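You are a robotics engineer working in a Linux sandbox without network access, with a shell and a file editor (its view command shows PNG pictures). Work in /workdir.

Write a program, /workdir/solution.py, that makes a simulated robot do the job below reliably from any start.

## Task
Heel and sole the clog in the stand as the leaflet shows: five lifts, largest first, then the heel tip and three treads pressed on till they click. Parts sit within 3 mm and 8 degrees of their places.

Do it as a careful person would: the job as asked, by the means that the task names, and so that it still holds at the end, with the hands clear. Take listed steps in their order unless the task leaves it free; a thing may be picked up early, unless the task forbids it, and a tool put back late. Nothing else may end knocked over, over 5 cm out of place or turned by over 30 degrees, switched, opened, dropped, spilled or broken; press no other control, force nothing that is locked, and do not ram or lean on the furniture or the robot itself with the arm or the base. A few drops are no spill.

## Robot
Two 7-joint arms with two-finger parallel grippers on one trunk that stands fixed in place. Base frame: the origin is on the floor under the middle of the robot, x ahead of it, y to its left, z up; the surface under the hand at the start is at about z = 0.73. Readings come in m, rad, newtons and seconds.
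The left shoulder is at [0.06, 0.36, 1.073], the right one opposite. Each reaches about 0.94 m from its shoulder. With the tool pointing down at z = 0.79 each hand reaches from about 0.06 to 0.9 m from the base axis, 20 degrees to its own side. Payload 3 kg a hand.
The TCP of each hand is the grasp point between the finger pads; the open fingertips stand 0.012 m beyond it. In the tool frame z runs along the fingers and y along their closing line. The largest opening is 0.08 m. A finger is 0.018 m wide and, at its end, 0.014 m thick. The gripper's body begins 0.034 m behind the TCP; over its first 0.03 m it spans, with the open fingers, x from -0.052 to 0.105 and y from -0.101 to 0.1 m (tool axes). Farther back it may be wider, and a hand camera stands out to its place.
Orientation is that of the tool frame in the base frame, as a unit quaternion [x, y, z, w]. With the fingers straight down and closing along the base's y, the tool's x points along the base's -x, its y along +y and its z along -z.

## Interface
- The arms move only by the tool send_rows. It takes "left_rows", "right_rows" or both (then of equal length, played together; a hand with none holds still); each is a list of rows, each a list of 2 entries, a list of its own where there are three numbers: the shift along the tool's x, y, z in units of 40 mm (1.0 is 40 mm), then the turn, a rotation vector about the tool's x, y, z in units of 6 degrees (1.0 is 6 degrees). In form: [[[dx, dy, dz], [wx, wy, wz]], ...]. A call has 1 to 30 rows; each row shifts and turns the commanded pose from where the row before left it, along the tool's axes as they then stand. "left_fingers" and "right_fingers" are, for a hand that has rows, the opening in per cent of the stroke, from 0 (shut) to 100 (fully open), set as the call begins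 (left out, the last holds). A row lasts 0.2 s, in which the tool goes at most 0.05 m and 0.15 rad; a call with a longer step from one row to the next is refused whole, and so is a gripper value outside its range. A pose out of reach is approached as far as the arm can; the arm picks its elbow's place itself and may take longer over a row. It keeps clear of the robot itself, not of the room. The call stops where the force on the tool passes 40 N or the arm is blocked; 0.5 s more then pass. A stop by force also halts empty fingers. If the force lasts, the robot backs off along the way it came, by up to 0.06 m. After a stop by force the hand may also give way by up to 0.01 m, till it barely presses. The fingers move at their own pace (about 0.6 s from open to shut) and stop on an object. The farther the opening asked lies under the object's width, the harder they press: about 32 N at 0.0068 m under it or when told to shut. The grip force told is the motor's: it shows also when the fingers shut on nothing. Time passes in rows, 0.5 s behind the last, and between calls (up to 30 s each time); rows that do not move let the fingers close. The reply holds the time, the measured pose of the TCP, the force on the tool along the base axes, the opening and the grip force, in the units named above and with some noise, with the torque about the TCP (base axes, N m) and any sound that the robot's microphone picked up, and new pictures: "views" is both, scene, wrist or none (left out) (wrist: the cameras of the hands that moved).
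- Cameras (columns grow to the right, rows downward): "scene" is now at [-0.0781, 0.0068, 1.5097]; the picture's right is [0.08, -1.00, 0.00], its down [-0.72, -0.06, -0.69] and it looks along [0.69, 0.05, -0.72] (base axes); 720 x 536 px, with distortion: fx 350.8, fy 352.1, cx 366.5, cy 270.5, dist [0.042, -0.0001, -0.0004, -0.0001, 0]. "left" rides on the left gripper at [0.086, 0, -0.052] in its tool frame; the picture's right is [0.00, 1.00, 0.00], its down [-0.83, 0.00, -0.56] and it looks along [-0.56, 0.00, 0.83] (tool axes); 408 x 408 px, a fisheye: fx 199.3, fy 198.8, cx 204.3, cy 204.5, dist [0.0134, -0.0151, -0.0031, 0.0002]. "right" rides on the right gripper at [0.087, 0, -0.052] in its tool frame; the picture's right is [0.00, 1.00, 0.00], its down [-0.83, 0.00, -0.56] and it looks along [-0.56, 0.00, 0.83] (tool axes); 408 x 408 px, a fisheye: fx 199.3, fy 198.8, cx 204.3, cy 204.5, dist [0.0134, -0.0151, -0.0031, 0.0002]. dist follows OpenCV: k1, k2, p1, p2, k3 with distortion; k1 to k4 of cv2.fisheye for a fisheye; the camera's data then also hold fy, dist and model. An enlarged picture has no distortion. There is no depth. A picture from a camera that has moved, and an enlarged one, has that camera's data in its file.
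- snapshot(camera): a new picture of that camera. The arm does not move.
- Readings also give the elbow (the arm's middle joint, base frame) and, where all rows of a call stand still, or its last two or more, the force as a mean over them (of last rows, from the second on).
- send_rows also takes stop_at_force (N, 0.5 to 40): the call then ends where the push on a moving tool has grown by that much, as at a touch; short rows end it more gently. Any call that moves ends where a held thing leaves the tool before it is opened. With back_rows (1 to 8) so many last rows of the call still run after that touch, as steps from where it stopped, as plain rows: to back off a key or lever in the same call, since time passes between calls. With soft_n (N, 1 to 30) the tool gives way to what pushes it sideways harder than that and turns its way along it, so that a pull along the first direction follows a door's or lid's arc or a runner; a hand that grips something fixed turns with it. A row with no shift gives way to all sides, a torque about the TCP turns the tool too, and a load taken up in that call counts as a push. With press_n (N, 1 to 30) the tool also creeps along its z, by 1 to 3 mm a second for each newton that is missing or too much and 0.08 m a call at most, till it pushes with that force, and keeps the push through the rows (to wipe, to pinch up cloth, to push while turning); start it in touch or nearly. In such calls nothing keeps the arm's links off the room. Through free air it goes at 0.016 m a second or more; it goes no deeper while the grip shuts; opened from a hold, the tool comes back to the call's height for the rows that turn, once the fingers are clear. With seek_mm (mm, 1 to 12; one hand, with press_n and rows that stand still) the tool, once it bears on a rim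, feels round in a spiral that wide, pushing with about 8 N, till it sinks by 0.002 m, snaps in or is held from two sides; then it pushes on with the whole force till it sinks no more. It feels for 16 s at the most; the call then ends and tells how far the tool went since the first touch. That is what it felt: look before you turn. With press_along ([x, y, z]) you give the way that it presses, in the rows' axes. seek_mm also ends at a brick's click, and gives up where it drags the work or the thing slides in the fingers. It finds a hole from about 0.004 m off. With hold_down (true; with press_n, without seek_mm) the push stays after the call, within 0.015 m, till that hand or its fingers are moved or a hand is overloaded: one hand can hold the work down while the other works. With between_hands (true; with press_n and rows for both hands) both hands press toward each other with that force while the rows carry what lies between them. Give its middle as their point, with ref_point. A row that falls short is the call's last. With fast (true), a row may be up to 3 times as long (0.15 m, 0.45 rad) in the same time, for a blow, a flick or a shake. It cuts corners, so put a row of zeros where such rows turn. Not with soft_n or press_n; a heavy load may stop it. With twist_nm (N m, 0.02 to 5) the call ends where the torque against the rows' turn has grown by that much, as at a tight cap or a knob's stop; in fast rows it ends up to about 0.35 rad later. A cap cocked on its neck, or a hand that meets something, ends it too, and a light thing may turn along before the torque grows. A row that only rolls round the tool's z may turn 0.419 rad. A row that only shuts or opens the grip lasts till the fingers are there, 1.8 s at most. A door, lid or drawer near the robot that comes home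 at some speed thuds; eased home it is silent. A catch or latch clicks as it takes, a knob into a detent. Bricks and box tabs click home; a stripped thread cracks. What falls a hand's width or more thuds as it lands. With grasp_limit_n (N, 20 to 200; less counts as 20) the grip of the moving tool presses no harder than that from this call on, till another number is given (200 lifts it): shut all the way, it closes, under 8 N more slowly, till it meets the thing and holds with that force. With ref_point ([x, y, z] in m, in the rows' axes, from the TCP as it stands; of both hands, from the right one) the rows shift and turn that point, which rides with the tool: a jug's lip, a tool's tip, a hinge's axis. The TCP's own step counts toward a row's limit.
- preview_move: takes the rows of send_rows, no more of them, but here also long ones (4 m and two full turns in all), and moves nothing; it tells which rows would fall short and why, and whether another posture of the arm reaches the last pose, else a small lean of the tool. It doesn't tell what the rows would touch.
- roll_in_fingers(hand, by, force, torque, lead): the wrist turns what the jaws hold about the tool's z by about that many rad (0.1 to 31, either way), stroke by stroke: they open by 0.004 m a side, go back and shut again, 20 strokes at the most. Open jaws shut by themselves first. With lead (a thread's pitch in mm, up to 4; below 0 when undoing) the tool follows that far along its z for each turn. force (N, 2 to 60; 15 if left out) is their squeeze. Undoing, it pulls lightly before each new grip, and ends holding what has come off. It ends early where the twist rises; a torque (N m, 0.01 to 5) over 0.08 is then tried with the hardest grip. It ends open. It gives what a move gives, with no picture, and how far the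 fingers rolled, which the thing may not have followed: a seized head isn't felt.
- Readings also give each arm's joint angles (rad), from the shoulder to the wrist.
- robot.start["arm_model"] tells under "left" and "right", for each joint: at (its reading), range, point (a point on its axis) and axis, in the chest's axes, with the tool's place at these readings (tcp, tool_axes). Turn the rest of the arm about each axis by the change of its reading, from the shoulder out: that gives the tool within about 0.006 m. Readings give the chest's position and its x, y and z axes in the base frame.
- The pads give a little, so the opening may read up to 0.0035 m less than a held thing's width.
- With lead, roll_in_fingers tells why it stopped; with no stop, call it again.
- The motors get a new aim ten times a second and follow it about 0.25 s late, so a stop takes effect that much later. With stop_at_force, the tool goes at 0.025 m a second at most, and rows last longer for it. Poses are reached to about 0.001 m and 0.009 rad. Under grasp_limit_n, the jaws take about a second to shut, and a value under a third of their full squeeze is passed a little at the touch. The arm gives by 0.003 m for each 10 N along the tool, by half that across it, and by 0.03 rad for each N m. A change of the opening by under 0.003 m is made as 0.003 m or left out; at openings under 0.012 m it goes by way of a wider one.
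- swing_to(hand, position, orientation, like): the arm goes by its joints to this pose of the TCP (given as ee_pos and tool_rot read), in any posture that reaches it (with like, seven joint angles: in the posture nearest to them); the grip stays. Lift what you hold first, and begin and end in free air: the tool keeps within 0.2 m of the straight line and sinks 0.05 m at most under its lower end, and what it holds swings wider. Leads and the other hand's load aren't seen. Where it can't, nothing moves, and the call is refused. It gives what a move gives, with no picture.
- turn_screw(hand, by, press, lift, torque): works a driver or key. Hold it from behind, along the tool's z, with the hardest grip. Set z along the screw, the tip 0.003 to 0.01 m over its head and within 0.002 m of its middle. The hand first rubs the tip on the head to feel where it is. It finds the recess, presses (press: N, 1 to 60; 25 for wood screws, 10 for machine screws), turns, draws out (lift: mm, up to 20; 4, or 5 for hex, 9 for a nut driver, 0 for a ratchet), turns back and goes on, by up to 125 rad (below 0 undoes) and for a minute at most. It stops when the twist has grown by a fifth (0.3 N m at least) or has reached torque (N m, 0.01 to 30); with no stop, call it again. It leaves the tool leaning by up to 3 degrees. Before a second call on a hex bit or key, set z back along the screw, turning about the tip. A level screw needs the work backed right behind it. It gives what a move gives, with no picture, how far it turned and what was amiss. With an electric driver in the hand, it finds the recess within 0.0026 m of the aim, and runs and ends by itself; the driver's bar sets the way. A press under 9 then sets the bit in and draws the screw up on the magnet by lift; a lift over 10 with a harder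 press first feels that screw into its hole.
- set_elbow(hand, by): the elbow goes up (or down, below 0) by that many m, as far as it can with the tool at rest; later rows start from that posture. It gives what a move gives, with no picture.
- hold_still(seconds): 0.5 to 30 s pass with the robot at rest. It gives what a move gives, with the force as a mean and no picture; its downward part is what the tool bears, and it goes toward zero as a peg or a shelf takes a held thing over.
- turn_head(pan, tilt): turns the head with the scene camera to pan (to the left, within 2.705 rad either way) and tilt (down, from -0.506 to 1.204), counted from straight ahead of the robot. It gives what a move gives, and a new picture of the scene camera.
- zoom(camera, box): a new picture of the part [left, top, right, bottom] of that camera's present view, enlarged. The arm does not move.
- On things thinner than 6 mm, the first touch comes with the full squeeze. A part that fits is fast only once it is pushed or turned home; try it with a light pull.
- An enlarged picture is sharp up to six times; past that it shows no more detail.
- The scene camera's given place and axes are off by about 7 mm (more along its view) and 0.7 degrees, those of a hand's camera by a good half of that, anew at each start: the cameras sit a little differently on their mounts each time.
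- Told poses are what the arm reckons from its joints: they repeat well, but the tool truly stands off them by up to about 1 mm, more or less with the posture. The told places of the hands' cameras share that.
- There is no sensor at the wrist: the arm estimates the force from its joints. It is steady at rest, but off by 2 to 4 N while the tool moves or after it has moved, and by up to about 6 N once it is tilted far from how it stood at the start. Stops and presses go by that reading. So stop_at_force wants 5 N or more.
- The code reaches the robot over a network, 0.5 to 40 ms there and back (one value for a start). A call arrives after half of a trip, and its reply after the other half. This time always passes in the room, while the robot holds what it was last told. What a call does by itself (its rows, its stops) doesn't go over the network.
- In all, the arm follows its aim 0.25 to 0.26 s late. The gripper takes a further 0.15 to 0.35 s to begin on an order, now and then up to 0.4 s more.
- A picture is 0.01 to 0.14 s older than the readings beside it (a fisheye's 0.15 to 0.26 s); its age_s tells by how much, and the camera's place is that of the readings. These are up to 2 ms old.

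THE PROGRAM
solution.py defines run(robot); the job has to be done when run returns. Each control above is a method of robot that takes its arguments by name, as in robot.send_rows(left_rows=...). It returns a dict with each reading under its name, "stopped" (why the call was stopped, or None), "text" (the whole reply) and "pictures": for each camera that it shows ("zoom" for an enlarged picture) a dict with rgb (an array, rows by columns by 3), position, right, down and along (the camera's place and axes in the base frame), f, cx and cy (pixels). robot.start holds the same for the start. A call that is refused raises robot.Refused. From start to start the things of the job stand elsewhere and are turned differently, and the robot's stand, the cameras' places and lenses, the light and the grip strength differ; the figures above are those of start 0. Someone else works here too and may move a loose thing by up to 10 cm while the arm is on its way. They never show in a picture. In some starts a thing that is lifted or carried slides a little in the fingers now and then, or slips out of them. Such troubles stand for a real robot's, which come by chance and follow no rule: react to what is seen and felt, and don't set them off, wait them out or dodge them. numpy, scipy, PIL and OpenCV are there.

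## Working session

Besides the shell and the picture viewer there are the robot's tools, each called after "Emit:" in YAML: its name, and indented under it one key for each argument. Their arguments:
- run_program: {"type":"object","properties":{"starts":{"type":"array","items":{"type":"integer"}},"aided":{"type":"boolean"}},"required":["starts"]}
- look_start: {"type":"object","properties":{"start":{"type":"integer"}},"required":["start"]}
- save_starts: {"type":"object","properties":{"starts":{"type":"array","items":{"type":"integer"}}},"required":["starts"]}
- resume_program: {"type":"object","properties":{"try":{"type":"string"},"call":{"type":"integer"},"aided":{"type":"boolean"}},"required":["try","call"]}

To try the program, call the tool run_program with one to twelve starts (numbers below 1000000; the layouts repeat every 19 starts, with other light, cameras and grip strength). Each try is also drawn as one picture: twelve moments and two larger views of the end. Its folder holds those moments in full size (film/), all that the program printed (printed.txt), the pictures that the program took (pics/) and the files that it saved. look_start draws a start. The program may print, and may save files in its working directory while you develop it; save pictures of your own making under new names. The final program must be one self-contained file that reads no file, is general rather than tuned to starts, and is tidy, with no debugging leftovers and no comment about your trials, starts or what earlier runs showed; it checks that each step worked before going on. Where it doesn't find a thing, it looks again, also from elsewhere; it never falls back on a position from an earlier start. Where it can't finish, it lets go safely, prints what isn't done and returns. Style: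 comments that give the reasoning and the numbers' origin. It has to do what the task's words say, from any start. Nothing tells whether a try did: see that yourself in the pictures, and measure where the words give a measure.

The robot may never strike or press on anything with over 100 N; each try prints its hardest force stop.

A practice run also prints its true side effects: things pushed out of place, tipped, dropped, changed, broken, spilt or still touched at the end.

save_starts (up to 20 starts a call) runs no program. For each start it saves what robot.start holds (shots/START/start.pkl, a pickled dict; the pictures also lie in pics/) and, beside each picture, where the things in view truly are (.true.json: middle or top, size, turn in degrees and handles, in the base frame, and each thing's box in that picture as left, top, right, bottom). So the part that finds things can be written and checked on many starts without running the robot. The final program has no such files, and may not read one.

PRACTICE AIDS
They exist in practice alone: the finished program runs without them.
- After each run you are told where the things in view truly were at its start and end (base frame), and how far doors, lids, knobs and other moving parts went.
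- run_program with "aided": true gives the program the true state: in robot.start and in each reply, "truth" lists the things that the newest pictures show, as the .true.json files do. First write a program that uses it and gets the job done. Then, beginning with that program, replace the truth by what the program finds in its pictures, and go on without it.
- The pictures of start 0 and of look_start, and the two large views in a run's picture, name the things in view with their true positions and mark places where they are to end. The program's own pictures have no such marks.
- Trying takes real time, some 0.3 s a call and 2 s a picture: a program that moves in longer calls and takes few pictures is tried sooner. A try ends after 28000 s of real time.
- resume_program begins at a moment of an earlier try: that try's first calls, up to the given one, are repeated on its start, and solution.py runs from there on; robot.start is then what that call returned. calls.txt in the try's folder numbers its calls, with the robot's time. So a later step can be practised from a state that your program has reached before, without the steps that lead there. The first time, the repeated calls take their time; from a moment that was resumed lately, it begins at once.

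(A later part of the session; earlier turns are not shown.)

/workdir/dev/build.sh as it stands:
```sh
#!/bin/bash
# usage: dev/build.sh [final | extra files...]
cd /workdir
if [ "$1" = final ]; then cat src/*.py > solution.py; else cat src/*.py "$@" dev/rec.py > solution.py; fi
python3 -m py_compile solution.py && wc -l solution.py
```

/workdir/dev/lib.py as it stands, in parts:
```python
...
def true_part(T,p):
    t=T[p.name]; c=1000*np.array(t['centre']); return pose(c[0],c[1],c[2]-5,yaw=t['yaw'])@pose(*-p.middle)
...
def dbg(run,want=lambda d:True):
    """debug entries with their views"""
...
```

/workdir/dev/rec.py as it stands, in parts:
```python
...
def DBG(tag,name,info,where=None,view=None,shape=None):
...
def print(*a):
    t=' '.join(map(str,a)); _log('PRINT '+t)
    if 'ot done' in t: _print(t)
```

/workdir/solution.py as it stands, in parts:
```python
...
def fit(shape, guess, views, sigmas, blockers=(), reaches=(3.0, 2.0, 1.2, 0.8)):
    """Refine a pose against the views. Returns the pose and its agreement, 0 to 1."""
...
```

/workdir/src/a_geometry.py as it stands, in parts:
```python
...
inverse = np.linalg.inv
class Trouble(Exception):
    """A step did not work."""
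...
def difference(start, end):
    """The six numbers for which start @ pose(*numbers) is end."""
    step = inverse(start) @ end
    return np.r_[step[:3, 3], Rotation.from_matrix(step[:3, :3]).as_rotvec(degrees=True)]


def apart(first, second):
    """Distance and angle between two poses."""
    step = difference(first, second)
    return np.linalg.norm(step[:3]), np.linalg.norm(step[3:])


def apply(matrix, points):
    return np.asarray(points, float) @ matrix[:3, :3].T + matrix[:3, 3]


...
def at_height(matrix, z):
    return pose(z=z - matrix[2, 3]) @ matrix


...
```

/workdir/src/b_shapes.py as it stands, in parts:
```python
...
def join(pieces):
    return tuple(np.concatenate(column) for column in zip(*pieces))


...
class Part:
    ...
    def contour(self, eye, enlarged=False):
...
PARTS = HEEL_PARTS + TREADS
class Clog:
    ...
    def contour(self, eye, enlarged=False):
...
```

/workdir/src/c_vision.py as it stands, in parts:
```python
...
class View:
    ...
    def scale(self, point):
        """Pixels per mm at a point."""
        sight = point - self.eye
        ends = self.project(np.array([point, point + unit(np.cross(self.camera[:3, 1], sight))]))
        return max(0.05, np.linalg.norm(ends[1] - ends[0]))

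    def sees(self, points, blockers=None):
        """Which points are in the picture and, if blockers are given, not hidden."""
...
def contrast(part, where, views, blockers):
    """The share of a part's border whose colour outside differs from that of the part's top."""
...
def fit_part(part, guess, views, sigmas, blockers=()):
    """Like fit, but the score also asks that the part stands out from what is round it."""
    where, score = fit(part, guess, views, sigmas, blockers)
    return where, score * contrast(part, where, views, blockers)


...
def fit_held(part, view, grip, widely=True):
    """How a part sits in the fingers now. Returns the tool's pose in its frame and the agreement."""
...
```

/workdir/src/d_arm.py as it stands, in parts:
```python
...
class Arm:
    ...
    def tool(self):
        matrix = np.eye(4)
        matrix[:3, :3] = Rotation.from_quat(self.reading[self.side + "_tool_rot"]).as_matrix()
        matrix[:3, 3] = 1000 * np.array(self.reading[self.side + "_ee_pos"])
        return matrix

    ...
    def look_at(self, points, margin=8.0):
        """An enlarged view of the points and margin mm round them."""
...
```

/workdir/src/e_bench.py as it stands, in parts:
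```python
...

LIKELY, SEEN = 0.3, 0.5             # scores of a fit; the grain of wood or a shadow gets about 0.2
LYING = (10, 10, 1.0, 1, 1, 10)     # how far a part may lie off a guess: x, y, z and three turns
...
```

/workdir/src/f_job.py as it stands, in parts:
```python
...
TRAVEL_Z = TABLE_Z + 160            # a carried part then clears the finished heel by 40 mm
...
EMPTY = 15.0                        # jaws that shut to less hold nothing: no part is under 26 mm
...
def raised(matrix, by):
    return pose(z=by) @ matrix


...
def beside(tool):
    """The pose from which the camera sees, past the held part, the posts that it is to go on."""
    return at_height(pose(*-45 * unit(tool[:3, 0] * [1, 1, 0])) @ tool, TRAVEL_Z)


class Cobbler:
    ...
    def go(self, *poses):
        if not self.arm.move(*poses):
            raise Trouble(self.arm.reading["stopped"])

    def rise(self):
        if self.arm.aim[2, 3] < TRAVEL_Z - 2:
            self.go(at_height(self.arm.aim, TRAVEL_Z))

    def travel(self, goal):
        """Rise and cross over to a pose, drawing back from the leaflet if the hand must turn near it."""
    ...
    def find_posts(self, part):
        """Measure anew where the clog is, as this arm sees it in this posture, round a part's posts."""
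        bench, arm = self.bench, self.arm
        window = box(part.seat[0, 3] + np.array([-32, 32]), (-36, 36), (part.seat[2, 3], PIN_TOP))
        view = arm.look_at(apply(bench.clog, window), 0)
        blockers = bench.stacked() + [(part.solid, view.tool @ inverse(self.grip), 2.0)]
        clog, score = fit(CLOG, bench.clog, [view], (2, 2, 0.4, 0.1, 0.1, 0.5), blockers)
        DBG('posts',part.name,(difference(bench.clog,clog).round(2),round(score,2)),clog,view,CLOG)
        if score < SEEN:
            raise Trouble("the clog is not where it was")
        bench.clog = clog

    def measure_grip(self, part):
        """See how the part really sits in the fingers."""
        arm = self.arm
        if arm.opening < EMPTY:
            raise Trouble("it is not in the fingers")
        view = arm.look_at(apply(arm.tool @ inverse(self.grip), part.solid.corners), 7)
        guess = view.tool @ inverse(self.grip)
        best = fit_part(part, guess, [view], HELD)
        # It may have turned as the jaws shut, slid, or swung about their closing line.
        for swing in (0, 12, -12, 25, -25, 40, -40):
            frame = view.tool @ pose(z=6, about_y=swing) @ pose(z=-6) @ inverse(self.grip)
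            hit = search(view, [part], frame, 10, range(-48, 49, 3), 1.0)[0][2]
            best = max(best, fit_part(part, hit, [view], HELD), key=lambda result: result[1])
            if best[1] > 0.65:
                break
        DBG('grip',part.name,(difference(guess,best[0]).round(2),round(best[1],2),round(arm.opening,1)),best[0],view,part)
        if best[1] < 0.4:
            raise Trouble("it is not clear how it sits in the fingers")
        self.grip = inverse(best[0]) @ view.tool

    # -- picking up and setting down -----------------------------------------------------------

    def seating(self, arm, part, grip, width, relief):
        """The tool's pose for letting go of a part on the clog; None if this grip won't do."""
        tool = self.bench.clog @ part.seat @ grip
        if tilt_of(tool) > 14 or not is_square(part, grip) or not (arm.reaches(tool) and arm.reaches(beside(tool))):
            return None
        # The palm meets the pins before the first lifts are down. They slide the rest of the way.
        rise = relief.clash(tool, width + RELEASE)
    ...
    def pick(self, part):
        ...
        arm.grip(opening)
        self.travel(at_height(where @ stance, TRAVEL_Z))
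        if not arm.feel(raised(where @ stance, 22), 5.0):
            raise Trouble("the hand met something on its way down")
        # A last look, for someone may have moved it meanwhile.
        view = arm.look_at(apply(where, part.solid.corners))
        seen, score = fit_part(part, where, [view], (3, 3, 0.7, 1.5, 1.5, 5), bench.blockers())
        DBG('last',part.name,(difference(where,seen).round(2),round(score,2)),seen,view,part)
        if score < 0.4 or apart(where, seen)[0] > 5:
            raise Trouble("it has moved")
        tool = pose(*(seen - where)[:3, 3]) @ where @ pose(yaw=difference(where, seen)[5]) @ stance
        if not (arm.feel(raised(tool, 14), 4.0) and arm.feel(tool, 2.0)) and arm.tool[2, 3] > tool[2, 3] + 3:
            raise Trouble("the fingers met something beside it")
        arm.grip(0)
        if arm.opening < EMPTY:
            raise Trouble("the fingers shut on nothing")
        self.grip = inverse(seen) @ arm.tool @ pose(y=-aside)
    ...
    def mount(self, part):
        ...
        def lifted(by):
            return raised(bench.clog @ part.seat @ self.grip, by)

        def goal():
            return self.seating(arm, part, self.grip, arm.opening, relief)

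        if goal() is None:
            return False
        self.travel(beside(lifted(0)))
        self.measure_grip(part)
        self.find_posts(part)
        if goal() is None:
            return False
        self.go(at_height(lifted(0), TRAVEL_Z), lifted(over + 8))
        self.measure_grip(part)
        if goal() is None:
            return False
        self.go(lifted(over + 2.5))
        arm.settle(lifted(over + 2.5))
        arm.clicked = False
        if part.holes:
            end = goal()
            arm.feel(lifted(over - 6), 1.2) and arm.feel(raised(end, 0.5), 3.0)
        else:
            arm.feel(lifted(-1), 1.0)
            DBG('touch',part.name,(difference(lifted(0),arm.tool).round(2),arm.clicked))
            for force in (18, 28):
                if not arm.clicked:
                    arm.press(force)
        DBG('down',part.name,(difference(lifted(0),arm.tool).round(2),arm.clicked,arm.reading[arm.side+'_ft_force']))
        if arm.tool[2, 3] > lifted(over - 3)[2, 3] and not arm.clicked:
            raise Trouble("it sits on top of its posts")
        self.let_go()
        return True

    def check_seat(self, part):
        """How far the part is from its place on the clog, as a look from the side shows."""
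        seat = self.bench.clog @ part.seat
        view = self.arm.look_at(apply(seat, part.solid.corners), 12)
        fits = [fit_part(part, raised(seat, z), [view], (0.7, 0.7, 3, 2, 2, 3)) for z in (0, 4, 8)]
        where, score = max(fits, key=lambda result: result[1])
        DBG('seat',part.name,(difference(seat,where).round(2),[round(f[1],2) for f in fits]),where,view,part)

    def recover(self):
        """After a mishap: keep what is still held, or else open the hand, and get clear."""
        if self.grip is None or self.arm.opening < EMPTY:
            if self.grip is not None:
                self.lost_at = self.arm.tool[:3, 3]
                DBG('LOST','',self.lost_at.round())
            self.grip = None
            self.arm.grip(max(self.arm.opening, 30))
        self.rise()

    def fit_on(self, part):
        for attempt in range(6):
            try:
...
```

```bash
cd /workdir; ls runs | tail -30; cat runs/016_start2/log.txt | cut -c1-220 | head -120
```

```text
002_start1
003_start0
004_start0
005_start0
006_start0
007_start0
008_start0
009_start0
010_start0
010_start1
010_start10
010_start11
010_start14
010_start17
010_start2
010_start3
010_start7
010_start8
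011_start14
012_start14
013_start9
014_start9
015_start9
016_start0
016_start1
016_start2
016_start3
016_start4
016_start5
[29] inspect largest lift {'largest lift': 1.0, 'large lift': 0.5, 'heel tip': 0.28, 'front tread': 0.3}
[30] plan largest lift ('left', 'cost', 2, 'yaw', 180, 'tilt', 0, 69, 0, ([ 8.,  0., 14.]))
[34] last largest lift (([-0.34,  1.07,  0.07,  0.23,  0.28, -0.  ]), 1.0)
[38] shut largest lift 57.0
[41] grip largest lift (([-0.03,  0.28,  0.11,  0.03, -0.1 ,  0.01]), 0.88, 57.0)
[43] grip largest lift (([ 0.32, -0.  , -1.11, -0.  , -2.59,  0.11]), 1.0, 57.0)
[44] posts largest lift (([ 0.51,  0.46, -0.61,  0.19, -0.17,  0.29]), 0.88)
[46] grip largest lift (([ 0.01,  0.01, -0.03, -0.04, -0.03, -0.02]), 0.99, 57.0)
[50] down largest lift (([  0.94,  -0.08, -12.35,   0.08,   0.02,  -0.17]), False, [-0.4, 1.9, -0.9])
[53] seat largest lift (([-0.16,  0.14,  0.69, -0.28,  0.67, -0.06]), [0.86, 0.86, 0.86])
[55] inspect large lift {'large lift': 1.0, 'medium lift': 0.61, 'heel tip': 0.28, 'ball tread': 0.3, 'front tread': 0.34}
[56] plan large lift ('left', 'cost', 4, 'yaw', 90, 'tilt', 0, 64, 0, ([-0.5,  0. , 14. ]))
[60] last large lift (([ 0.95,  1.01,  0.08,  0.31,  0.37, -0.03]), 0.98)
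[64] shut large lift 52.2
[67] grip large lift (([ 0.19,  0.08,  0.06, -1.26, -0.92, -0.37]), 0.92, 52.2)
[69] grip large lift (([-0.02, -0.08, -0.03, -0.18, -0.09,  0.03]), 0.94, 52.2)
[70] posts large lift (([ 0.32, -0.81,  0.16, -0.02, -0.  , -0.15]), 0.85)
[72] grip large lift (([-0.02,  0.03, -0.02,  0.1 ,  0.09, -0.07]), 0.74, 52.2)
[78] down large lift (([-0.26, -0.34, -0.68, -0.18,  0.06,  0.13]), False, [-0.9, 0.5, 0.0])
[81] seat large lift (([-0.13, -0.6 ,  0.1 , -0.39, -0.56, -0.  ]), [0.92, 0.92, 0.92])
[83] inspect medium lift {'medium lift': 1.0, 'small lift': 0.51, 'heel tip': 0.3, 'ball tread': 0.3, 'front tread': 0.28}
[84] plan medium lift ('left', 'cost', 2, 'yaw', 180, 'tilt', 0, 61, 0, ([ 8., -0., 14.]))
[88] last medium lift (([-0.52,  0.92, -0.46,  0.12,  0.16, -0.13]), 1.0)
[92] shut medium lift 49.0
   [93] send_rows: stopped=stopped in row 4 (left hand): the held thing left the tool; the commanded pose is now the measured one heard=None
PRINT medium lift: stopped in row 4 (left hand): the held thing left the tool; the commanded pose is now the measured one
[94] setdown medium lift (([ 450.  , -130.  ,  730.62]), 0, 0.0)
PRINT medium lift: it is not in the fingers
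[98] LOST  [ 450. -139.  746.]
[109] inspect medium lift {'medium lift': 0.32, 'small lift': 0.28, 'toe plate': 0.29, 'ball tread': 0.39, 'front tread': 0.35}
[136] inspect medium lift {'medium lift': 1.0, 'small lift': 0.5, 'heel tip': 0.3, 'ball tread': 0.29, 'front tread': 0.3}
[137] plan medium lift ('left', 'cost', 2, 'yaw', 180, 'tilt', 0, 61, 0, ([ 8., -0., 14.]))
[141] last medium lift (([-0.21,  1.08, -0.05,  0.12,  0.08, -0.13]), 1.0)
[145] shut medium lift 49.0
[148] grip medium lift (([-0.53, -0.09,  0.01,  0.13, -0.32,  0.34]), 0.96, 49.0)
[150] grip medium lift (([-0.01,  0.01,  0.02,  0.1 ,  0.08,  0.11]), 0.91, 49.0)
[151] posts medium lift (([ 0.21, -0.06, -0.49,  0.04, -0.15,  0.23]), 0.9)
[153] grip medium lift (([-0.03, -0.  ,  0.03,  0.01,  0.03,  0.04]), 0.95, 49.0)
[159] down medium lift (([ 0.21,  0.21, -0.77, -0.1 , -0.21, -0.03]), False, [-1.0, 0.7, 0.6])
[162] seat medium lift (([ 0.27,  0.28,  0.43, -0.1 ,  0.25, -0.27]), [0.64, 0.64, 0.64])
[164] inspect small lift {'small lift': 1.0, 'smallest lift': 0.45}
[174] plan small lift ('left', 'cost', 44, 'yaw', 0, 'tilt', 10, 57, 0, ([ 8. ,  0. , 15.4]))
[178] last small lift (([ 0.86, -0.26,  0.1 , -0.06,  0.34, -0.07]), 0.98)
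[182] shut small lift 45.0
[185] grip small lift (([ 0.22, -1.1 ,  0.32, -0.53, -0.05,  0.13]), 0.77, 45.0)
[185] setdown small lift (([ 450.  , -130.  ,  730.61]), 0, 0.0)
[193] inspect small lift {'small lift': 0.99, 'smallest lift': 0.46}
[194] plan small lift ('left', 'cost', 2, 'yaw', 180, 'tilt', 0, 57, 0, ([ 8.,  0., 14.]))
[199] last small lift (([ 0.16, -0.12, -0.12,  0.01, -0.19, -0.05]), 1.0)
[203] shut small lift 45.0
[206] grip small lift (([-0.05,  0.25, -0.11,  0.08,  0.01,  0.18]), 0.83, 45.0)
[208] grip small lift (([-0.01,  0.04,  0.06, -0.14, -0.05, -0.12]), 0.91, 45.0)
[209] posts small lift (([ 0.09, -0.13, -0.15,  0.01, -0.07,  0.02]), 0.84)
[211] grip small lift (([-0.01, -0.  , -0.02, -0.04, -0.05,  0.04]), 0.93, 45.0)
[217] down small lift (([-0.39,  0.52, -0.5 , -0.04,  0.09,  0.  ]), False, [-0.9, 0.9, -0.2])
[220] seat small lift (([ 0.08,  0.49,  0.86, -0.07,  0.35, -0.01]), [0.82, 0.82, 0.62])
[222] inspect smallest lift {'smallest lift': 0.96, 'heel tip': 0.46}
[224] plan smallest lift ('left', 'cost', 4, 'yaw', 90, 'tilt', 0, 58, 0, ([ 2.5,  0. , 14. ]))
[229] last smallest lift (([-0.03, -0.32, -0.13, -0.43,  0.46,  0.12]), 0.69)
[233] shut smallest lift 46.199999999999996
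[236] grip smallest lift (([ 0.01,  0.34, -4.37,  0.36, -1.93,  0.51]), 0.91, 46.0)
[239] grip smallest lift (([ 0.04,  0.07,  0.  ,  0.12, -0.03,  0.03]), 0.96, 46.0)
[240] posts smallest lift (([ 0.36, -0.43, -0.06, -0.04, -0.03, -0.38]), 0.9)
[242] grip smallest lift (([-0.01, -0.1 , -0.08, -0.15,  0.06, -0.11]), 0.96, 46.0)
[248] down smallest lift (([ 0.4 , -0.31, -0.5 , -0.09, -0.12,  0.07]), False, [-1.2, 0.7, 0.3])
[251] seat smallest lift (([-0.41,  0.15,  0.32, -0.15,  0.03, -0.17]), [0.94, 0.94, 0.6])
[255] inspect heel tip {'heel tip': 1.0}
PRINT heel tip: there is no room for the hand round it
[265] inspect heel tip {'heel tip': 1.0, 'toe plate': 0.27}
[266] plan heel tip ('right', 'cost', 57, 'yaw', -40, 'tilt', 0, 57, 0, ([ 6.9,  1.9, 14. ]))
[270] last heel tip (([-0.44, -0.63, -0.47, -0.1 , -0.13, -0.28]), 0.98)
[274] shut heel tip 46.699999999999996
[277] grip heel tip (([-1.57,  1.87, -1.49,  2.09,  0.92, -0.21]), 0.77, 46.7)
[277] setdown heel tip (([ 450.  , -130.  ,  730.61]), 0, 0.0)
[285] inspect heel tip {'heel tip': 1.0}
[286] plan heel tip ('right', 'cost', 0, 'yaw', 0, 'tilt', 0, 49, 0, ([ 8.,  0., 14.]))
[290] last heel tip (([-0.32, -0.43, -0.3 , -0.12, -0.05, -0.05]), 0.97)
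[294] shut heel tip 35.5
[297] grip heel tip (([-2.62,  0.02, -1.39, -0.22,  1.66, -0.09]), 0.83, 35.5)
[299] grip heel tip (([-0.15,  0.05, -0.13,  0.03,  0.11, -0.07]), 0.87, 35.5)
[300] posts heel tip (([-0.31, -0.63, -0.26, -0.  , -0.02,  0.1 ]), 0.85)
[302] grip heel tip (([ 2.55, -0.01,  1.76, -0.03, -1.85,  0.05]), 0.56, 37.0)
[307] touch heel tip (([-0.6 , -0.26, -1.24,  0.02,  0.07, -0.12]), False)
   [309] send_rows: stopped= heard=snap
[309] down heel tip (([-1.  , -1.14, -0.13, -0.06, -0.01, -0.12]), True, [-6.7, -2.2, 27.1])
[313] seat heel tip (([-1.11,  0.43,  0.4 , -0.27, -0.11,  0.18]), [0.95, 0.95, 0.63])
[315] inspect toe plate {'toe plate': 1.0, 'front tread': 0.31}
[316] plan toe plate ('right', 'cost', 2, 'yaw', 90, 'tilt', 0, 41, 0, ([-0. , -0. , 14.6]))
[320] last toe plate (([-0.31, -0.2 ,  0.24,  0.22, -0.28,  0.01]), 0.82)
[324] shut toe plate 29.5
[327] grip toe plate (([-1.08, -8.41, -1.44, 12.01,  6.03, -2.39]), 0.4, 29.5)
[327] setdown toe plate (([ 450.  , -130.  ,  730.61]), 0, (3.6987835171112238))
   [330] send_rows: stopped=stopped in row 10 (right hand): the force on the tool changed by as much as was asked; the commanded pose now  heard=None
[334] inspect toe plate {'toe plate': 0.97}
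[335] plan toe plate ('right', 'cost', 4, 'yaw', 90, 'tilt', 0, 41, 0, ([ 0. , -0. , 15.2]))
[339] last toe plate (([-0.1 , -0.13,  0.57,  0.59, -0.38,  0.17]), 0.37)
PRINT toe plate: it has moved
[343] inspect toe plate {'toe plate': 0.86}
[344] plan toe plate ('right', 'cost', 2, 'yaw', 90, 'tilt', 0, 41, 0, ([-0. , -0. , 14.7]))
[348] last toe plate (([-0.43, -0.55,  0.22,  0.49, -0.56,  0.06]), 0.35)
PRINT toe plate: it has moved
[352] inspect toe plate {'toe plate': 0.89}
[353] plan toe plate ('right', 'cost', 2, 'yaw', 90, 'tilt', 0, 41, 0, ([-0. , -0. , 14.8]))
[357] last toe plate (([-0.23, -0.1 ,  0.48,  0.49, -0.47,  0.03]), 0.29)
PRINT toe plate: it has moved
[361] inspect toe plate {'toe plate': 0.83}
[362] plan toe plate ('right', 'cost', 3, 'yaw', 90, 'tilt', 0, 41, 0, ([ 0. , -0. , 14.9]))
[366] last toe plate (([-0.24, -0.05,  0.38,  0.46, -0.49,  0.11]), 0.3)
PRINT toe plate: it has moved
[370] inspect toe plate {'toe plate': 0.77}
[371] plan toe plate ('right', 'cost', 3, 'yaw', 90, 'tilt', 0, 41, 0, ([ 0. , -0. , 14.9]))
[375] last toe plate (([-0.12, -0.58,  0.5 ,  0.47, -0.51,  0.1 ]), 0.35)
PRINT toe plate: it has moved
PRINT Not done: the toe plate could not be put on
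```

View /workdir/start0/pics/000_scene.png

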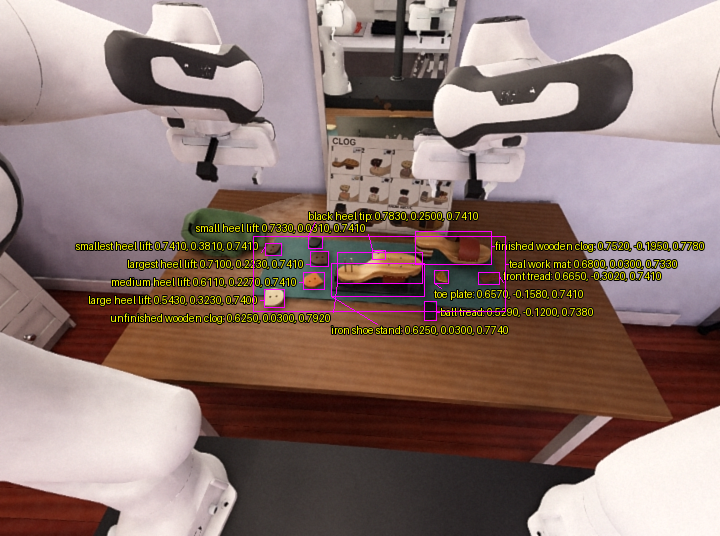

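```bash
cd /workdir && cat > dev/t14.py <<'EOF'
import sys; sys.path.insert(0,'/workdir/dev')
from lib import *
for run in sys.argv[1:]:
    for d in dbg(run,lambda d:d['tag'] in('inspect','last')):
        v=d['view']; T=d['truth']; out=[]
        # shape that fits best there
        best=[]
        for p in PARTS:
            w,a=fit(p,d['where'],[v],(3,3,1,1,1,5)); best.append((a,p,w))
        a,p,w=max(best,key=lambda b:b[0])
        c=contrast(p,w,[v],()); pts=apply(w,p.contour(apply(inverse(w),v.eye))[0]); vis=v.sees(pts,()).mean()
        e=None
        if p.name in T: e=apart(true_part(T,p),w)[0]
        if a<.85 or c<.8 or e is None or e>4: print(run,d['n'],d['tag'],d['name'],'->',p.name,'agr %.2f con %.2f vis %.2f'%(a,c,vis),'err',None if e is None else round(e,1))
EOF
python3 dev/t14.py 013_start9 016_start0 016_start1 016_start2 016_start3 016_start4 016_start5 | cut -c1-150
```

```text
Traceback (most recent call last):
  File "/workdir/dev/t14.py", line 4, in <module>
    for d in dbg(run,lambda d:d['tag'] in('inspect','last')):
             ~~~^^^^^^^^^^^^^^^^^^^^^^^^^^^^^^^^^^^^^^^^^^^^
  File "/workdir/dev/lib.py", line 89, in dbg
    f=open(f'/workdir/runs/{run}/dbg.pkl','rb'); ds=[]
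FileNotFoundError: [Errno 2] No such file or directory: '/workdir/runs/013_start9/dbg.pkl'
```

```bash
cd /workdir && python3 dev/t14.py 016_start0 016_start1 016_start2 016_start3 016_start4 016_start5 | cut -c1-150
```

```text
016_start0 136 inspect smallest lift -> smallest lift agr 0.95 con 0.78 vis 1.00 err 1.9
016_start0 142 last smallest lift -> smallest lift agr 0.98 con 0.68 vis 1.00 err 0.6
016_start0 157 inspect smallest lift -> smallest lift agr 0.89 con 0.75 vis 1.00 err 0.6
016_start0 162 last smallest lift -> smallest lift agr 0.92 con 0.67 vis 1.00 err 0.4
016_start1 153 last medium lift -> heel tip agr 0.23 con 0.30 vis 1.00 err 252.1
016_start1 157 inspect medium lift -> heel tip agr 0.26 con 0.26 vis 1.00 err 271.9
016_start1 159 inspect medium lift -> smallest lift agr 0.30 con 0.48 vis 1.00 err 286.7
016_start1 346 last toe plate -> toe plate agr 0.94 con 0.12 vis 1.00 err 1.5
016_start1 355 last toe plate -> toe plate agr 0.94 con 0.13 vis 1.00 err 1.6
016_start1 364 last toe plate -> toe plate agr 0.95 con 0.14 vis 1.00 err 1.3
016_start1 373 last toe plate -> toe plate agr 0.94 con 0.14 vis 1.00 err 1.6
016_start1 382 last toe plate -> toe plate agr 0.93 con 0.14 vis 1.00 err 1.3
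016_start2 109 inspect medium lift -> ball tread agr 0.32 con 0.08 vis 1.00 err 247.4
016_start2 229 last smallest lift -> smallest lift agr 0.92 con 0.74 vis 1.00 err 1.3
016_start2 339 last toe plate -> toe plate agr 0.96 con 0.35 vis 1.00 err 1.0
016_start2 348 last toe plate -> toe plate agr 0.95 con 0.33 vis 1.00 err 1.1
016_start2 357 last toe plate -> toe plate agr 0.96 con 0.29 vis 1.00 err 0.7
016_start2 366 last toe plate -> toe plate agr 0.94 con 0.30 vis 1.00 err 1.1
016_start2 370 inspect toe plate -> toe plate agr 0.99 con 0.79 vis 1.00 err 1.6
016_start2 375 last toe plate -> toe plate agr 0.95 con 0.35 vis 1.00 err 1.0
016_start3 57 inspect largest lift -> heel tip agr 0.30 con 0.00 vis 0.98 err 423.6
016_start3 111 inspect largest lift -> largest lift agr 0.39 con 0.01 vis 1.00 err 457.1
016_start3 121 inspect largest lift -> largest lift agr 0.39 con 0.03 vis 1.00 err 457.0
016_start3 338 inspect toe plate -> toe plate agr 0.84 con 1.00 vis 1.00 err 1.0
016_start3 343 last toe plate -> toe plate agr 0.94 con 0.42 vis 1.00 err 0.4
016_start4 193 last heel tip -> heel tip agr 0.71 con 0.66 vis 1.00 err 1.4
016_start4 241 last toe plate -> toe plate agr 0.96 con 0.39 vis 1.00 err 0.6
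016_start4 250 last toe plate -> toe plate agr 0.97 con 0.51 vis 1.00 err 0.7
016_start5 113 inspect small lift -> front tread agr 0.53 con 0.06 vis 1.00 err 137.9
016_start5 165 inspect smallest lift -> smallest lift agr 0.78 con 0.97 vis 1.00 err 1.8
016_start5 170 last smallest lift -> smallest lift agr 0.90 con 0.63 vis 1.00 err 0.4
```

```bash
cd /workdir && python3 - <<'EOF'
import re
def sub(f,a,b,n=1):
    s=open(f).read(); assert s.count(a)>=1,(f,a); 
    if n==1: assert s.count(a)==1,(f,a,s.count(a))
    open(f,'w').write(s.replace(a,b))
V='src/c_vision.py'; J='src/f_job.py'; A='src/d_arm.py'; B='src/e_bench.py'
sub(V,'''    """Like fit, but the score also asks that the part stands out from what is round it."""
    where, score = fit(part, guess, views, sigmas, blockers)
    return where, score * contrast(part, where, views, blockers)
''','''    """Like fit. From afar, where wood grain can pass for a contour, the part must also stand out."""
    where, score = fit(part, guess, views, sigmas, blockers)
    return where, score * (1.0 if views[0].scale(where[:3, 3]) > 2 else contrast(part, where, views, blockers))
''')
sub(B,"LIKELY, SEEN = 0.3, 0.5  ","LIKELY, SEEN = 0.3, 0.6  ")
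s=open(J).read()
a=s.index("    def measure_grip"); b=s.index("    # -- picking up and setting down")
s=s[:a]+'''    def measure_grip(self, part, widely=True):
        """See how the part really sits in the fingers. False if that is not clear."""
        arm = self.arm
        view = arm.look_at(apply(arm.tool @ inverse(self.grip), part.solid.corners), 9)
        if arm.opening < EMPTY:
            raise Trouble("it is not in the fingers")
        grip, score = fit_held(part, view, self.grip, widely)
        DBG('grip',part.name,(difference(inverse(self.grip),inverse(grip)).round(2),round(score,2),round(arm.opening,1)),view.tool@inverse(grip),view,part)
        if score > SEEN:
            self.grip = grip
        return score > SEEN

'''+s[b:]
open(J,'w').write(s)
sub(J,'''        if score < SEEN:
            raise Trouble("the clog is not where it was")''','''        if score < 0.5:
            raise Trouble("the clog is not where it was")''')
sub(J,'''        if score < 0.4 or apart(where, seen)[0] > 5:''','''        if score < 0.5 or apart(where, seen)[0] > 5:''')
sub(J,'''        self.travel(beside(lifted(0)))
        self.measure_grip(part)
        self.find_posts(part)
        if goal() is None:
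            return False
        self.go(at_height(lifted(0), TRAVEL_Z), lifted(over + 8))
        self.measure_grip(part)
        if goal() is None:
            return False
''','''        self.travel(beside(lifted(0)))
        if not self.measure_grip(part):
            return False
        self.find_posts(part)
        if goal() is None:
            return False
        self.go(at_height(lifted(0), TRAVEL_Z), lifted(over + 8))
        if not self.measure_grip(part, widely=False):
            raise Trouble("it has shifted in the fingers")
        if goal() is None:
            return False
''')
sub(J,"for force in (18, 28):","for force in (20, 30):")
sub(J,"fits = [fit_part(part, raised(seat, z)","fits = [fit(part, raised(seat, z)")
sub(J,'''        if self.grip is None or self.arm.opening < EMPTY:
            if self.grip is not None:
                self.lost_at = self.arm.tool[:3, 3]
                DBG('LOST','',self.lost_at.round())
            self.grip = None
            self.arm.grip(max(self.arm.opening, 30))
        self.rise()
''','''        if self.grip is not None:
            self.arm.grip(0)
            if self.arm.opening < EMPTY:
                self.grip, self.lost_at = None, self.arm.tool[:3, 3]
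                DBG('LOST','',self.lost_at.round())
        if self.grip is None:
            self.arm.grip(max(self.arm.opening, 30))
        self.rise()
''')
EOF
dev/build.sh
cat > dev/sum.py <<'EOF'
import sys,re,glob
for run in sys.argv[1:]:
  for f in sorted(glob.glob(f'/workdir/runs/{run}*/log.txt')):
    L=open(f).read().splitlines(); print('==',f.split('/')[-2],'calls',re.findall(r'\[(\d+)\]',' '.join(l[:8] for l in L))[-1],'seats',sum(' seat ' in l for l in L))
    for l in L:
        l=l.replace('the commanded pose is now the measured one','').replace('send_rows: ','').replace('  ',' ').replace('  ',' ')
        if 'PRINT' in l or 'LOST' in l or 'thud' in l or 'setdown' in l: print('  ',l[:150])
EOF
```

```text
1584 solution.py
```

Emit:
run_program:
  starts: [0,1,2,3]
  aided: true

```text
start 0: the program ran to its end; ended at 798 s after 354 calls; force stops 0; side effects: none; picture: runs/017_start0/film.png
truly, at the start (base frame, m): largest heel lift middle [0.71, 0.223, 0.741], turned -82.0 degrees; large heel lift middle [0.543, 0.323, 0.74], turned 98.0 degrees; medium heel lift middle [0.611, 0.227, 0.741], turned -51.0 degrees; small heel lift middle [0.733, 0.031, 0.741], turned -156.0 degrees; smallest heel lift middle [0.741, 0.381, 0.741], turned -8.0 degrees; black heel tip middle [0.783, 0.25, 0.741], turned -10.0 degrees; ball tread middle [0.529, -0.12, 0.738], turned 88.0 degrees; front tread middle [0.665, -0.302, 0.741], turned -161.0 degrees; toe plate middle [0.657, -0.158, 0.741], turned 101.0 degrees; unfinished wooden clog middle [0.625, 0.03, 0.792], turned -90.0 degrees; iron shoe stand middle [0.625, 0.03, 0.774], turned -90.0 degrees; finished wooden clog middle [0.752, -0.195, 0.778], turned -90.0 degrees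; teal work mat middle [0.68, 0.03, 0.733], turned -90.0 degrees
truly, at the end (base frame, m): largest heel lift middle [0.626, 0.12, 0.781], turned -90.0 degrees; large heel lift middle [0.627, 0.118, 0.791], turned -90.0 degrees; medium heel lift middle [0.627, 0.117, 0.801], turned -90.0 degrees; small heel lift middle [0.627, 0.116, 0.811], turned -90.0 degrees; smallest heel lift middle [0.627, 0.115, 0.821], turned -90.0 degrees; black heel tip middle [0.626, 0.115, 0.832], turned -89.0 degrees; ball tread middle [0.626, 0.001, 0.831], turned -90.0 degrees; front tread middle [0.626, -0.033, 0.831], turned -90.0 degrees; toe plate middle [0.626, -0.067, 0.831], turned -90.0 degrees

start 1: the program ran to its end; ended at 824 s after 404 calls; force stops 0; side effects: none; picture: runs/017_start1/film.png
truly, at the start (base frame, m): largest heel lift middle [0.768, -0.061, 0.741], turned -97.0 degrees; large heel lift middle [0.844, 0.181, 0.741], turned -163.0 degrees; medium heel lift middle [0.661, 0.057, 0.741], turned -174.0 degrees; small heel lift middle [0.846, -0.083, 0.741], turned -94.0 degrees; smallest heel lift middle [0.63, 0.2, 0.741], turned 40.0 degrees; black heel tip middle [0.793, -0.166, 0.741], turned 70.0 degrees; ball tread middle [0.537, -0.363, 0.735], turned -131.0 degrees; front tread middle [0.651, -0.488, 0.74], turned -130.0 degrees; toe plate middle [0.678, -0.361, 0.741], turned -174.0 degrees; unfinished wooden clog middle [0.675, -0.12, 0.792], turned -90.0 degrees; finished wooden clog middle [0.802, -0.345, 0.778], turned -90.0 degrees
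truly, at the end (base frame, m): largest heel lift middle [0.676, -0.028, 0.781], turned -90.0 degrees; large heel lift middle [0.676, -0.03, 0.791], turned -90.0 degrees; medium heel lift middle [0.676, -0.031, 0.801], turned -90.0 degrees; small heel lift middle [0.676, -0.031, 0.811], turned -89.0 degrees; smallest heel lift middle [0.676, -0.033, 0.821], turned -89.0 degrees; black heel tip middle [0.676, -0.033, 0.832], turned -90.0 degrees; ball tread middle [0.677, -0.147, 0.831], turned -90.0 degrees; front tread middle [0.677, -0.18, 0.832], turned -90.0 degrees; toe plate middle [0.677, -0.215, 0.831], turned -90.0 degrees

start 2: the program ran to its end; ended at 789 s after 378 calls; force stops 0; side effects: none; picture: runs/017_start2/film.png
truly, at the start (base frame, m): largest heel lift middle [0.71, 0.073, 0.741], turned -82.0 degrees; large heel lift middle [0.572, 0.253, 0.739], turned 3.0 degrees; medium heel lift middle [0.62, 0.071, 0.741], turned -85.0 degrees; small heel lift middle [0.736, -0.07, 0.741], turned 7.0 degrees; smallest heel lift middle [0.539, 0.116, 0.739], turned 131.0 degrees; black heel tip middle [0.779, -0.182, 0.741], turned -114.0 degrees; ball tread middle [0.645, -0.499, 0.739], turned 135.0 degrees; front tread middle [0.472, -0.414, 0.735], turned -165.0 degrees; toe plate middle [0.561, -0.43, 0.741], turned -141.0 degrees; unfinished wooden clog middle [0.625, -0.12, 0.792], turned -90.0 degrees; iron shoe stand middle [0.625, -0.12, 0.774], turned -90.0 degrees; clog leaflet middle [0.925, -0.074, 0.863], turned -90.0 degrees; finished wooden clog middle [0.752, -0.345, 0.778], turned -90.0 degrees; green shorts middle [0.796, 0.413, 0.763], its own corners (two of the hem, then the upper outer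 ends) [[0.75, 0.423, 0.731], [0.759, 0.294, 0.731], [0.863, 0.295, 0.736], [0.889, 0.443, 0.732]], the middle of its top edge [0.816, 0.337, 0.731], 18% lying open; teal work mat middle [0.68, -0.12, 0.733], turned -90.0 degrees
truly, at the end (base frame, m): largest heel lift middle [0.626, -0.028, 0.781], turned -90.0 degrees; large heel lift middle [0.626, -0.029, 0.791], turned -90.0 degrees; medium heel lift middle [0.626, -0.03, 0.801], turned -90.0 degrees; small heel lift middle [0.627, -0.032, 0.811], turned -90.0 degrees; smallest heel lift middle [0.627, -0.033, 0.821], turned -91.0 degrees; black heel tip middle [0.626, -0.033, 0.832], turned -90.0 degrees; ball tread middle [0.626, -0.147, 0.831], turned -90.0 degrees; front tread middle [0.626, -0.181, 0.831], turned -90.0 degrees; toe plate middle [0.626, -0.215, 0.831], turned -90.0 degrees

start 3: the program ran to its end; ended at 713 s after 326 calls; force stops 0; side effects: none; picture: runs/017_start3/film.png
truly, at the start (base frame, m): largest heel lift middle [0.774, 0.149, 0.741], turned -96.0 degrees; large heel lift middle [0.843, 0.348, 0.741], turned -54.0 degrees; medium heel lift middle [0.62, 0.319, 0.741], turned -55.0 degrees; small heel lift middle [0.784, -0.008, 0.741], turned 43.0 degrees; smallest heel lift middle [0.714, 0.295, 0.741], turned 176.0 degrees; black heel tip middle [0.84, 0.123, 0.741], turned 91.0 degrees; ball tread middle [0.468, -0.097, 0.735], turned -127.0 degrees; front tread middle [0.551, -0.354, 0.735], turned -2.0 degrees; toe plate middle [0.689, -0.269, 0.741], turned -39.0 degrees; unfinished wooden clog middle [0.675, 0.03, 0.792], turned -90.0 degrees; iron shoe stand middle [0.675, 0.03, 0.774], turned -90.0 degrees; finished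 wooden clog middle [0.802, -0.195, 0.778], turned -90.0 degrees
truly, at the end (base frame, m): largest heel lift middle [0.676, 0.12, 0.781], turned -90.0 degrees; large heel lift middle [0.676, 0.119, 0.791], turned -90.0 degrees; medium heel lift middle [0.676, 0.118, 0.801], turned -90.0 degrees; small heel lift middle [0.676, 0.117, 0.811], turned -90.0 degrees; smallest heel lift middle [0.676, 0.116, 0.821], turned -89.0 degrees; black heel tip middle [0.676, 0.115, 0.832], turned -90.0 degrees; ball tread middle [0.676, 0.002, 0.831], turned -90.0 degrees; front tread middle [0.679, -0.029, 0.836], turned -90.0 degrees; toe plate middle [0.677, -0.066, 0.831], turned -90.0 degrees
```

```bash
cd /workdir && python3 dev/sum.py 017; for s in 0 1 2 3; do echo == $s; grep -E "(touch|down|seat) (heel|toe|ball|front)|snap" runs/017_start$s/log.txt | cut -c1-150; done
```

```text
== 017_start0 calls 353 seats 9
   PRINT medium lift: it has moved
   [259] setdown toe plate (([470. , 70. , 730.1]), 0, 0.0)
== 017_start1 calls 403 seats 9
   PRINT largest lift: there is no room for the hand round it
   PRINT largest lift: it has moved
   [131] setdown large lift (([ 510. , -110. , 731.04]), 0, 0.0)
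   [207] setdown small lift (([ 510. , -130. , 731.04]), 0, 0.0)
   [313] setdown toe plate (([ 510. , -110. , 731.04]), 0, 0.0)
== 017_start2 calls 377 seats 9
   [126] setdown small lift (([470. , -70. , 730.36]), 0, 0.0)
   PRINT heel tip: there is no room for the hand round it
   [215] setdown heel tip (([ 450. , -130. , 730.36]), 0, 0.0)
   [240] setdown heel tip (([ 450. , -110. , 730.36]), 0, (0.7875164507229329))
   [261] setdown heel tip (([ 450. , -110. , 730.36]), 0, (3.099510238446669))
== 017_start3 calls 325 seats 9
   PRINT large lift: it has moved
   [146] setdown small lift (([510. , 30. , 729.71]), 0, 0.0)
== 0
[238] touch heel tip (([-0.28,  0.18, -2.16, -0.17,  0.04, -0.01]), False)
   [239] send_rows: stopped= heard=snap
[239] down heel tip (([ 0.01,  1.08, -0.76, -0.09, -0.04, -0.01]), True, [-4.2, 3.5, 20.1])
[243] seat heel tip (([-2.05,  1.11,  4.34, -0.5 ,  3.47,  0.37]), [0.61, 0.63, 0.56])
[259] setdown toe plate (([470. ,  70. , 730.1]), 0, 0.0)
[290] touch toe plate (([ 0.21, -0.05, -1.22,  0.03, -0.02,  0.18]), False)
   [291] send_rows: stopped= heard=snap
[291] down toe plate (([ 0.62, -0.35,  0.08,  0.15,  0.21,  0.18]), True, [-7.9, -1.5, 18.6])
[295] seat toe plate (([-0.14,  0.03, -0.39, -0.58, -0.43, -0.2 ]), [0.89, 0.89, 0.65])
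[321] touch ball tread (([ 0.22, -0.22, -1.1 , -0.05,  0.06,  0.05]), False)
   [322] send_rows: stopped= heard=snap
[322] down ball tread (([ 0.35, -0.11,  0.09, -0.17,  0.17,  0.05]), True, [-8.5, -4.0, 20.1])
[326] seat ball tread (([0.09, 0.26, 0.08, 0.2 , 0.  , 0.03]), [0.97, 0.97, 0.64])
[348] touch front tread (([-0.25, -0.35, -1.28,  0.03, -0.17,  0.06]), False)
   [349] send_rows: stopped= heard=snap
[349] down front tread (([-0.13, -0.44,  0.32, -0.05, -0.58,  0.06]), True, [-7.7, -4.7, 19.5])
[353] seat front tread (([-0.7 ,  0.02,  0.  , -0.1 , -2.13, -0.32]), [0.79, 0.79, 0.54])
== 1
[294] touch heel tip (([-0.02, -0.17, -1.68, -0.05,  0.22, -0.07]), False)
   [295] send_rows: stopped= heard=snap
[295] down heel tip (([-1.27,  0.72, -0.47, -0.14, -0.01, -0.43]), True, [-7.2, -3.3, 20.5])
[299] seat heel tip (([-0.49,  1.2 ,  0.69,  0.38, -0.22, -1.28]), [0.97, 0.97, 0.97])
[313] setdown toe plate (([ 510.  , -110.  ,  731.04]), 0, 0.0)
[340] touch toe plate (([-0.08, -0.36, -0.9 , -0.04,  0.06,  0.3 ]), False)
   [341] send_rows: stopped= heard=snap
[341] down toe plate (([ 0.22, -0.37,  0.4 , -0.04,  0.18,  0.18]), True, [-8.2, -1.8, 19.8])
[345] seat toe plate (([-0.49,  0.1 , -0.53, -0.12, -0.11, -0.15]), [0.93, 0.93, 0.66])
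[366] touch ball tread (([ 0.05, -0.3 , -0.91, -0.1 ,  0.  , -0.24]), False)
   [367] send_rows: stopped= heard=snap
[367] down ball tread (([ 0.05, -0.1 ,  0.49, -0.21,  0.12, -0.24]), True, [-8.3, -4.7, 20.8])
[371] seat ball tread (([ 0.24,  0.54, -0.21,  0.31, -0.29,  0.38]), [0.9, 0.9, 0.68])
[397] touch front tread (([ 0.17, -0.33, -0.37, -0.15,  0.2 ,  0.02]), False)
[399] down front tread (([ 0.21, -0.86,  1.56, -0.81,  0.21, -0.02]), False, [-6.8, -4.3, 30.5])
[403] seat front tread (([-0.85,  0.92,  1.73,  0.11, -3.24,  0.19]), [0.72, 0.72, 0.56])
== 2
[215] setdown heel tip (([ 450.  , -130.  ,  730.36]), 0, 0.0)
[240] setdown heel tip (([ 450.  , -110.  ,  730.36]), 0, (0.7875164507229329))
[261] setdown heel tip (([ 450.  , -110.  ,  730.36]), 0, (3.099510238446669))
[288] touch heel tip (([-0.36, -0.61, -1.31, -0.03,  0.02,  0.22]), False)
   [290] send_rows: stopped= heard=snap
[290] down heel tip (([-0.57, -1.2 , -0.11,  0.13, -0.14,  0.22]), True, [-8.3, -3.2, 29.8])
[294] seat heel tip (([-0.26,  1.11,  0.98, -0.05,  0.59, -0.43]), [0.93, 0.93, 0.76])
[318] touch toe plate (([-0.61, -0.13, -0.91, -0.26, -0.05, -0.32]), False)
   [319] send_rows: stopped= heard=snap
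[319] down toe plate (([ 0.38, -0.02,  0.5 , -0.38,  0.07, -0.33]), True, [-6.1, -2.5, 19.3])
[323] seat toe plate (([-0.01, -0.48, -0.8 , -0.64, -0.41,  0.41]), [0.89, 0.9, 0.6])
[344] touch ball tread (([ 0.27, -0.3 , -1.12,  0.15,  0.08, -0.01]), False)
   [345] send_rows: stopped= heard=snap
[345] down ball tread (([ 0.19, -0.17,  0.28,  0.04,  0.2 , -0.13]), True, [-5.2, -4.5, 20.3])
[349] seat ball tread (([-0.12,  0.24,  0.06,  0.32,  0.03,  0.06]), [0.97, 0.97, 0.65])
[372] touch front tread (([-0.38, -0.3 , -1.35,  0.  ,  0.08, -0.21]), False)
   [373] send_rows: stopped= heard=snap
[373] down front tread (([-0.05, -0.6 ,  0.25,  0.  , -0.41, -0.21]), True, [-6.4, -6.5, 19.5])
[377] seat front tread (([-0.69,  0.42,  0.08, -0.08, -3.4 ,  0.41]), [0.72, 0.72, 0.6])
== 3
[234] touch heel tip (([ 0.34,  0.68, -2.36, -0.13,  0.02, -0.06]), False)
   [235] send_rows: stopped= heard=snap
[235] down heel tip (([ 0.96,  0.66, -1.15,  0.11,  0.25,  0.04]), True, [-5.0, 3.1, 18.4])
[239] seat heel tip (([ 0.57,  0.86,  0.85, -0.16,  0.2 ,  0.05]), [0.97, 0.97, 0.41])
[262] touch toe plate (([-0.21,  0.46, -0.63,  0.02, -0.22, -0.2 ]), False)
   [263] send_rows: stopped= heard=snap
[263] down toe plate (([-0.41,  0.25,  0.57, -0.21, -0.45, -0.2 ]), True, [-5.1, -1.2, 17.7])
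[267] seat toe plate (([-0.09,  0.48, -0.62,  0.28, -0.32, -0.26]), [0.87, 0.64, 0.43])
[292] touch ball tread (([ 0.47, -0.2 , -1.06, -0.21,  0.2 , -0.16]), False)
   [293] send_rows: stopped= heard=snap
[293] down ball tread (([ 0.77, -0.59,  0.34, -0.1 ,  0.31, -0.16]), True, [-3.9, -3.7, 19.8])
[297] seat ball tread (([-0.33,  0.36, -0.1 ,  0.21, -0.46,  0.  ]), [0.92, 0.92, 0.69])
[319] touch front tread (([-0.21, -0.19, -4.11, -0.11, -0.11,  0.1 ]), False)
[321] down front tread (([-1.01, -2.13,  0.58,  0.28, -0.51, -0.08]), False, [-7.2, -0.9, 29.8])
[325] seat front tread (([  1.98,   1.53,   9.1 ,   0.42, -15.72,  -0.52]), [0.55, 0.54, 0.6])
```

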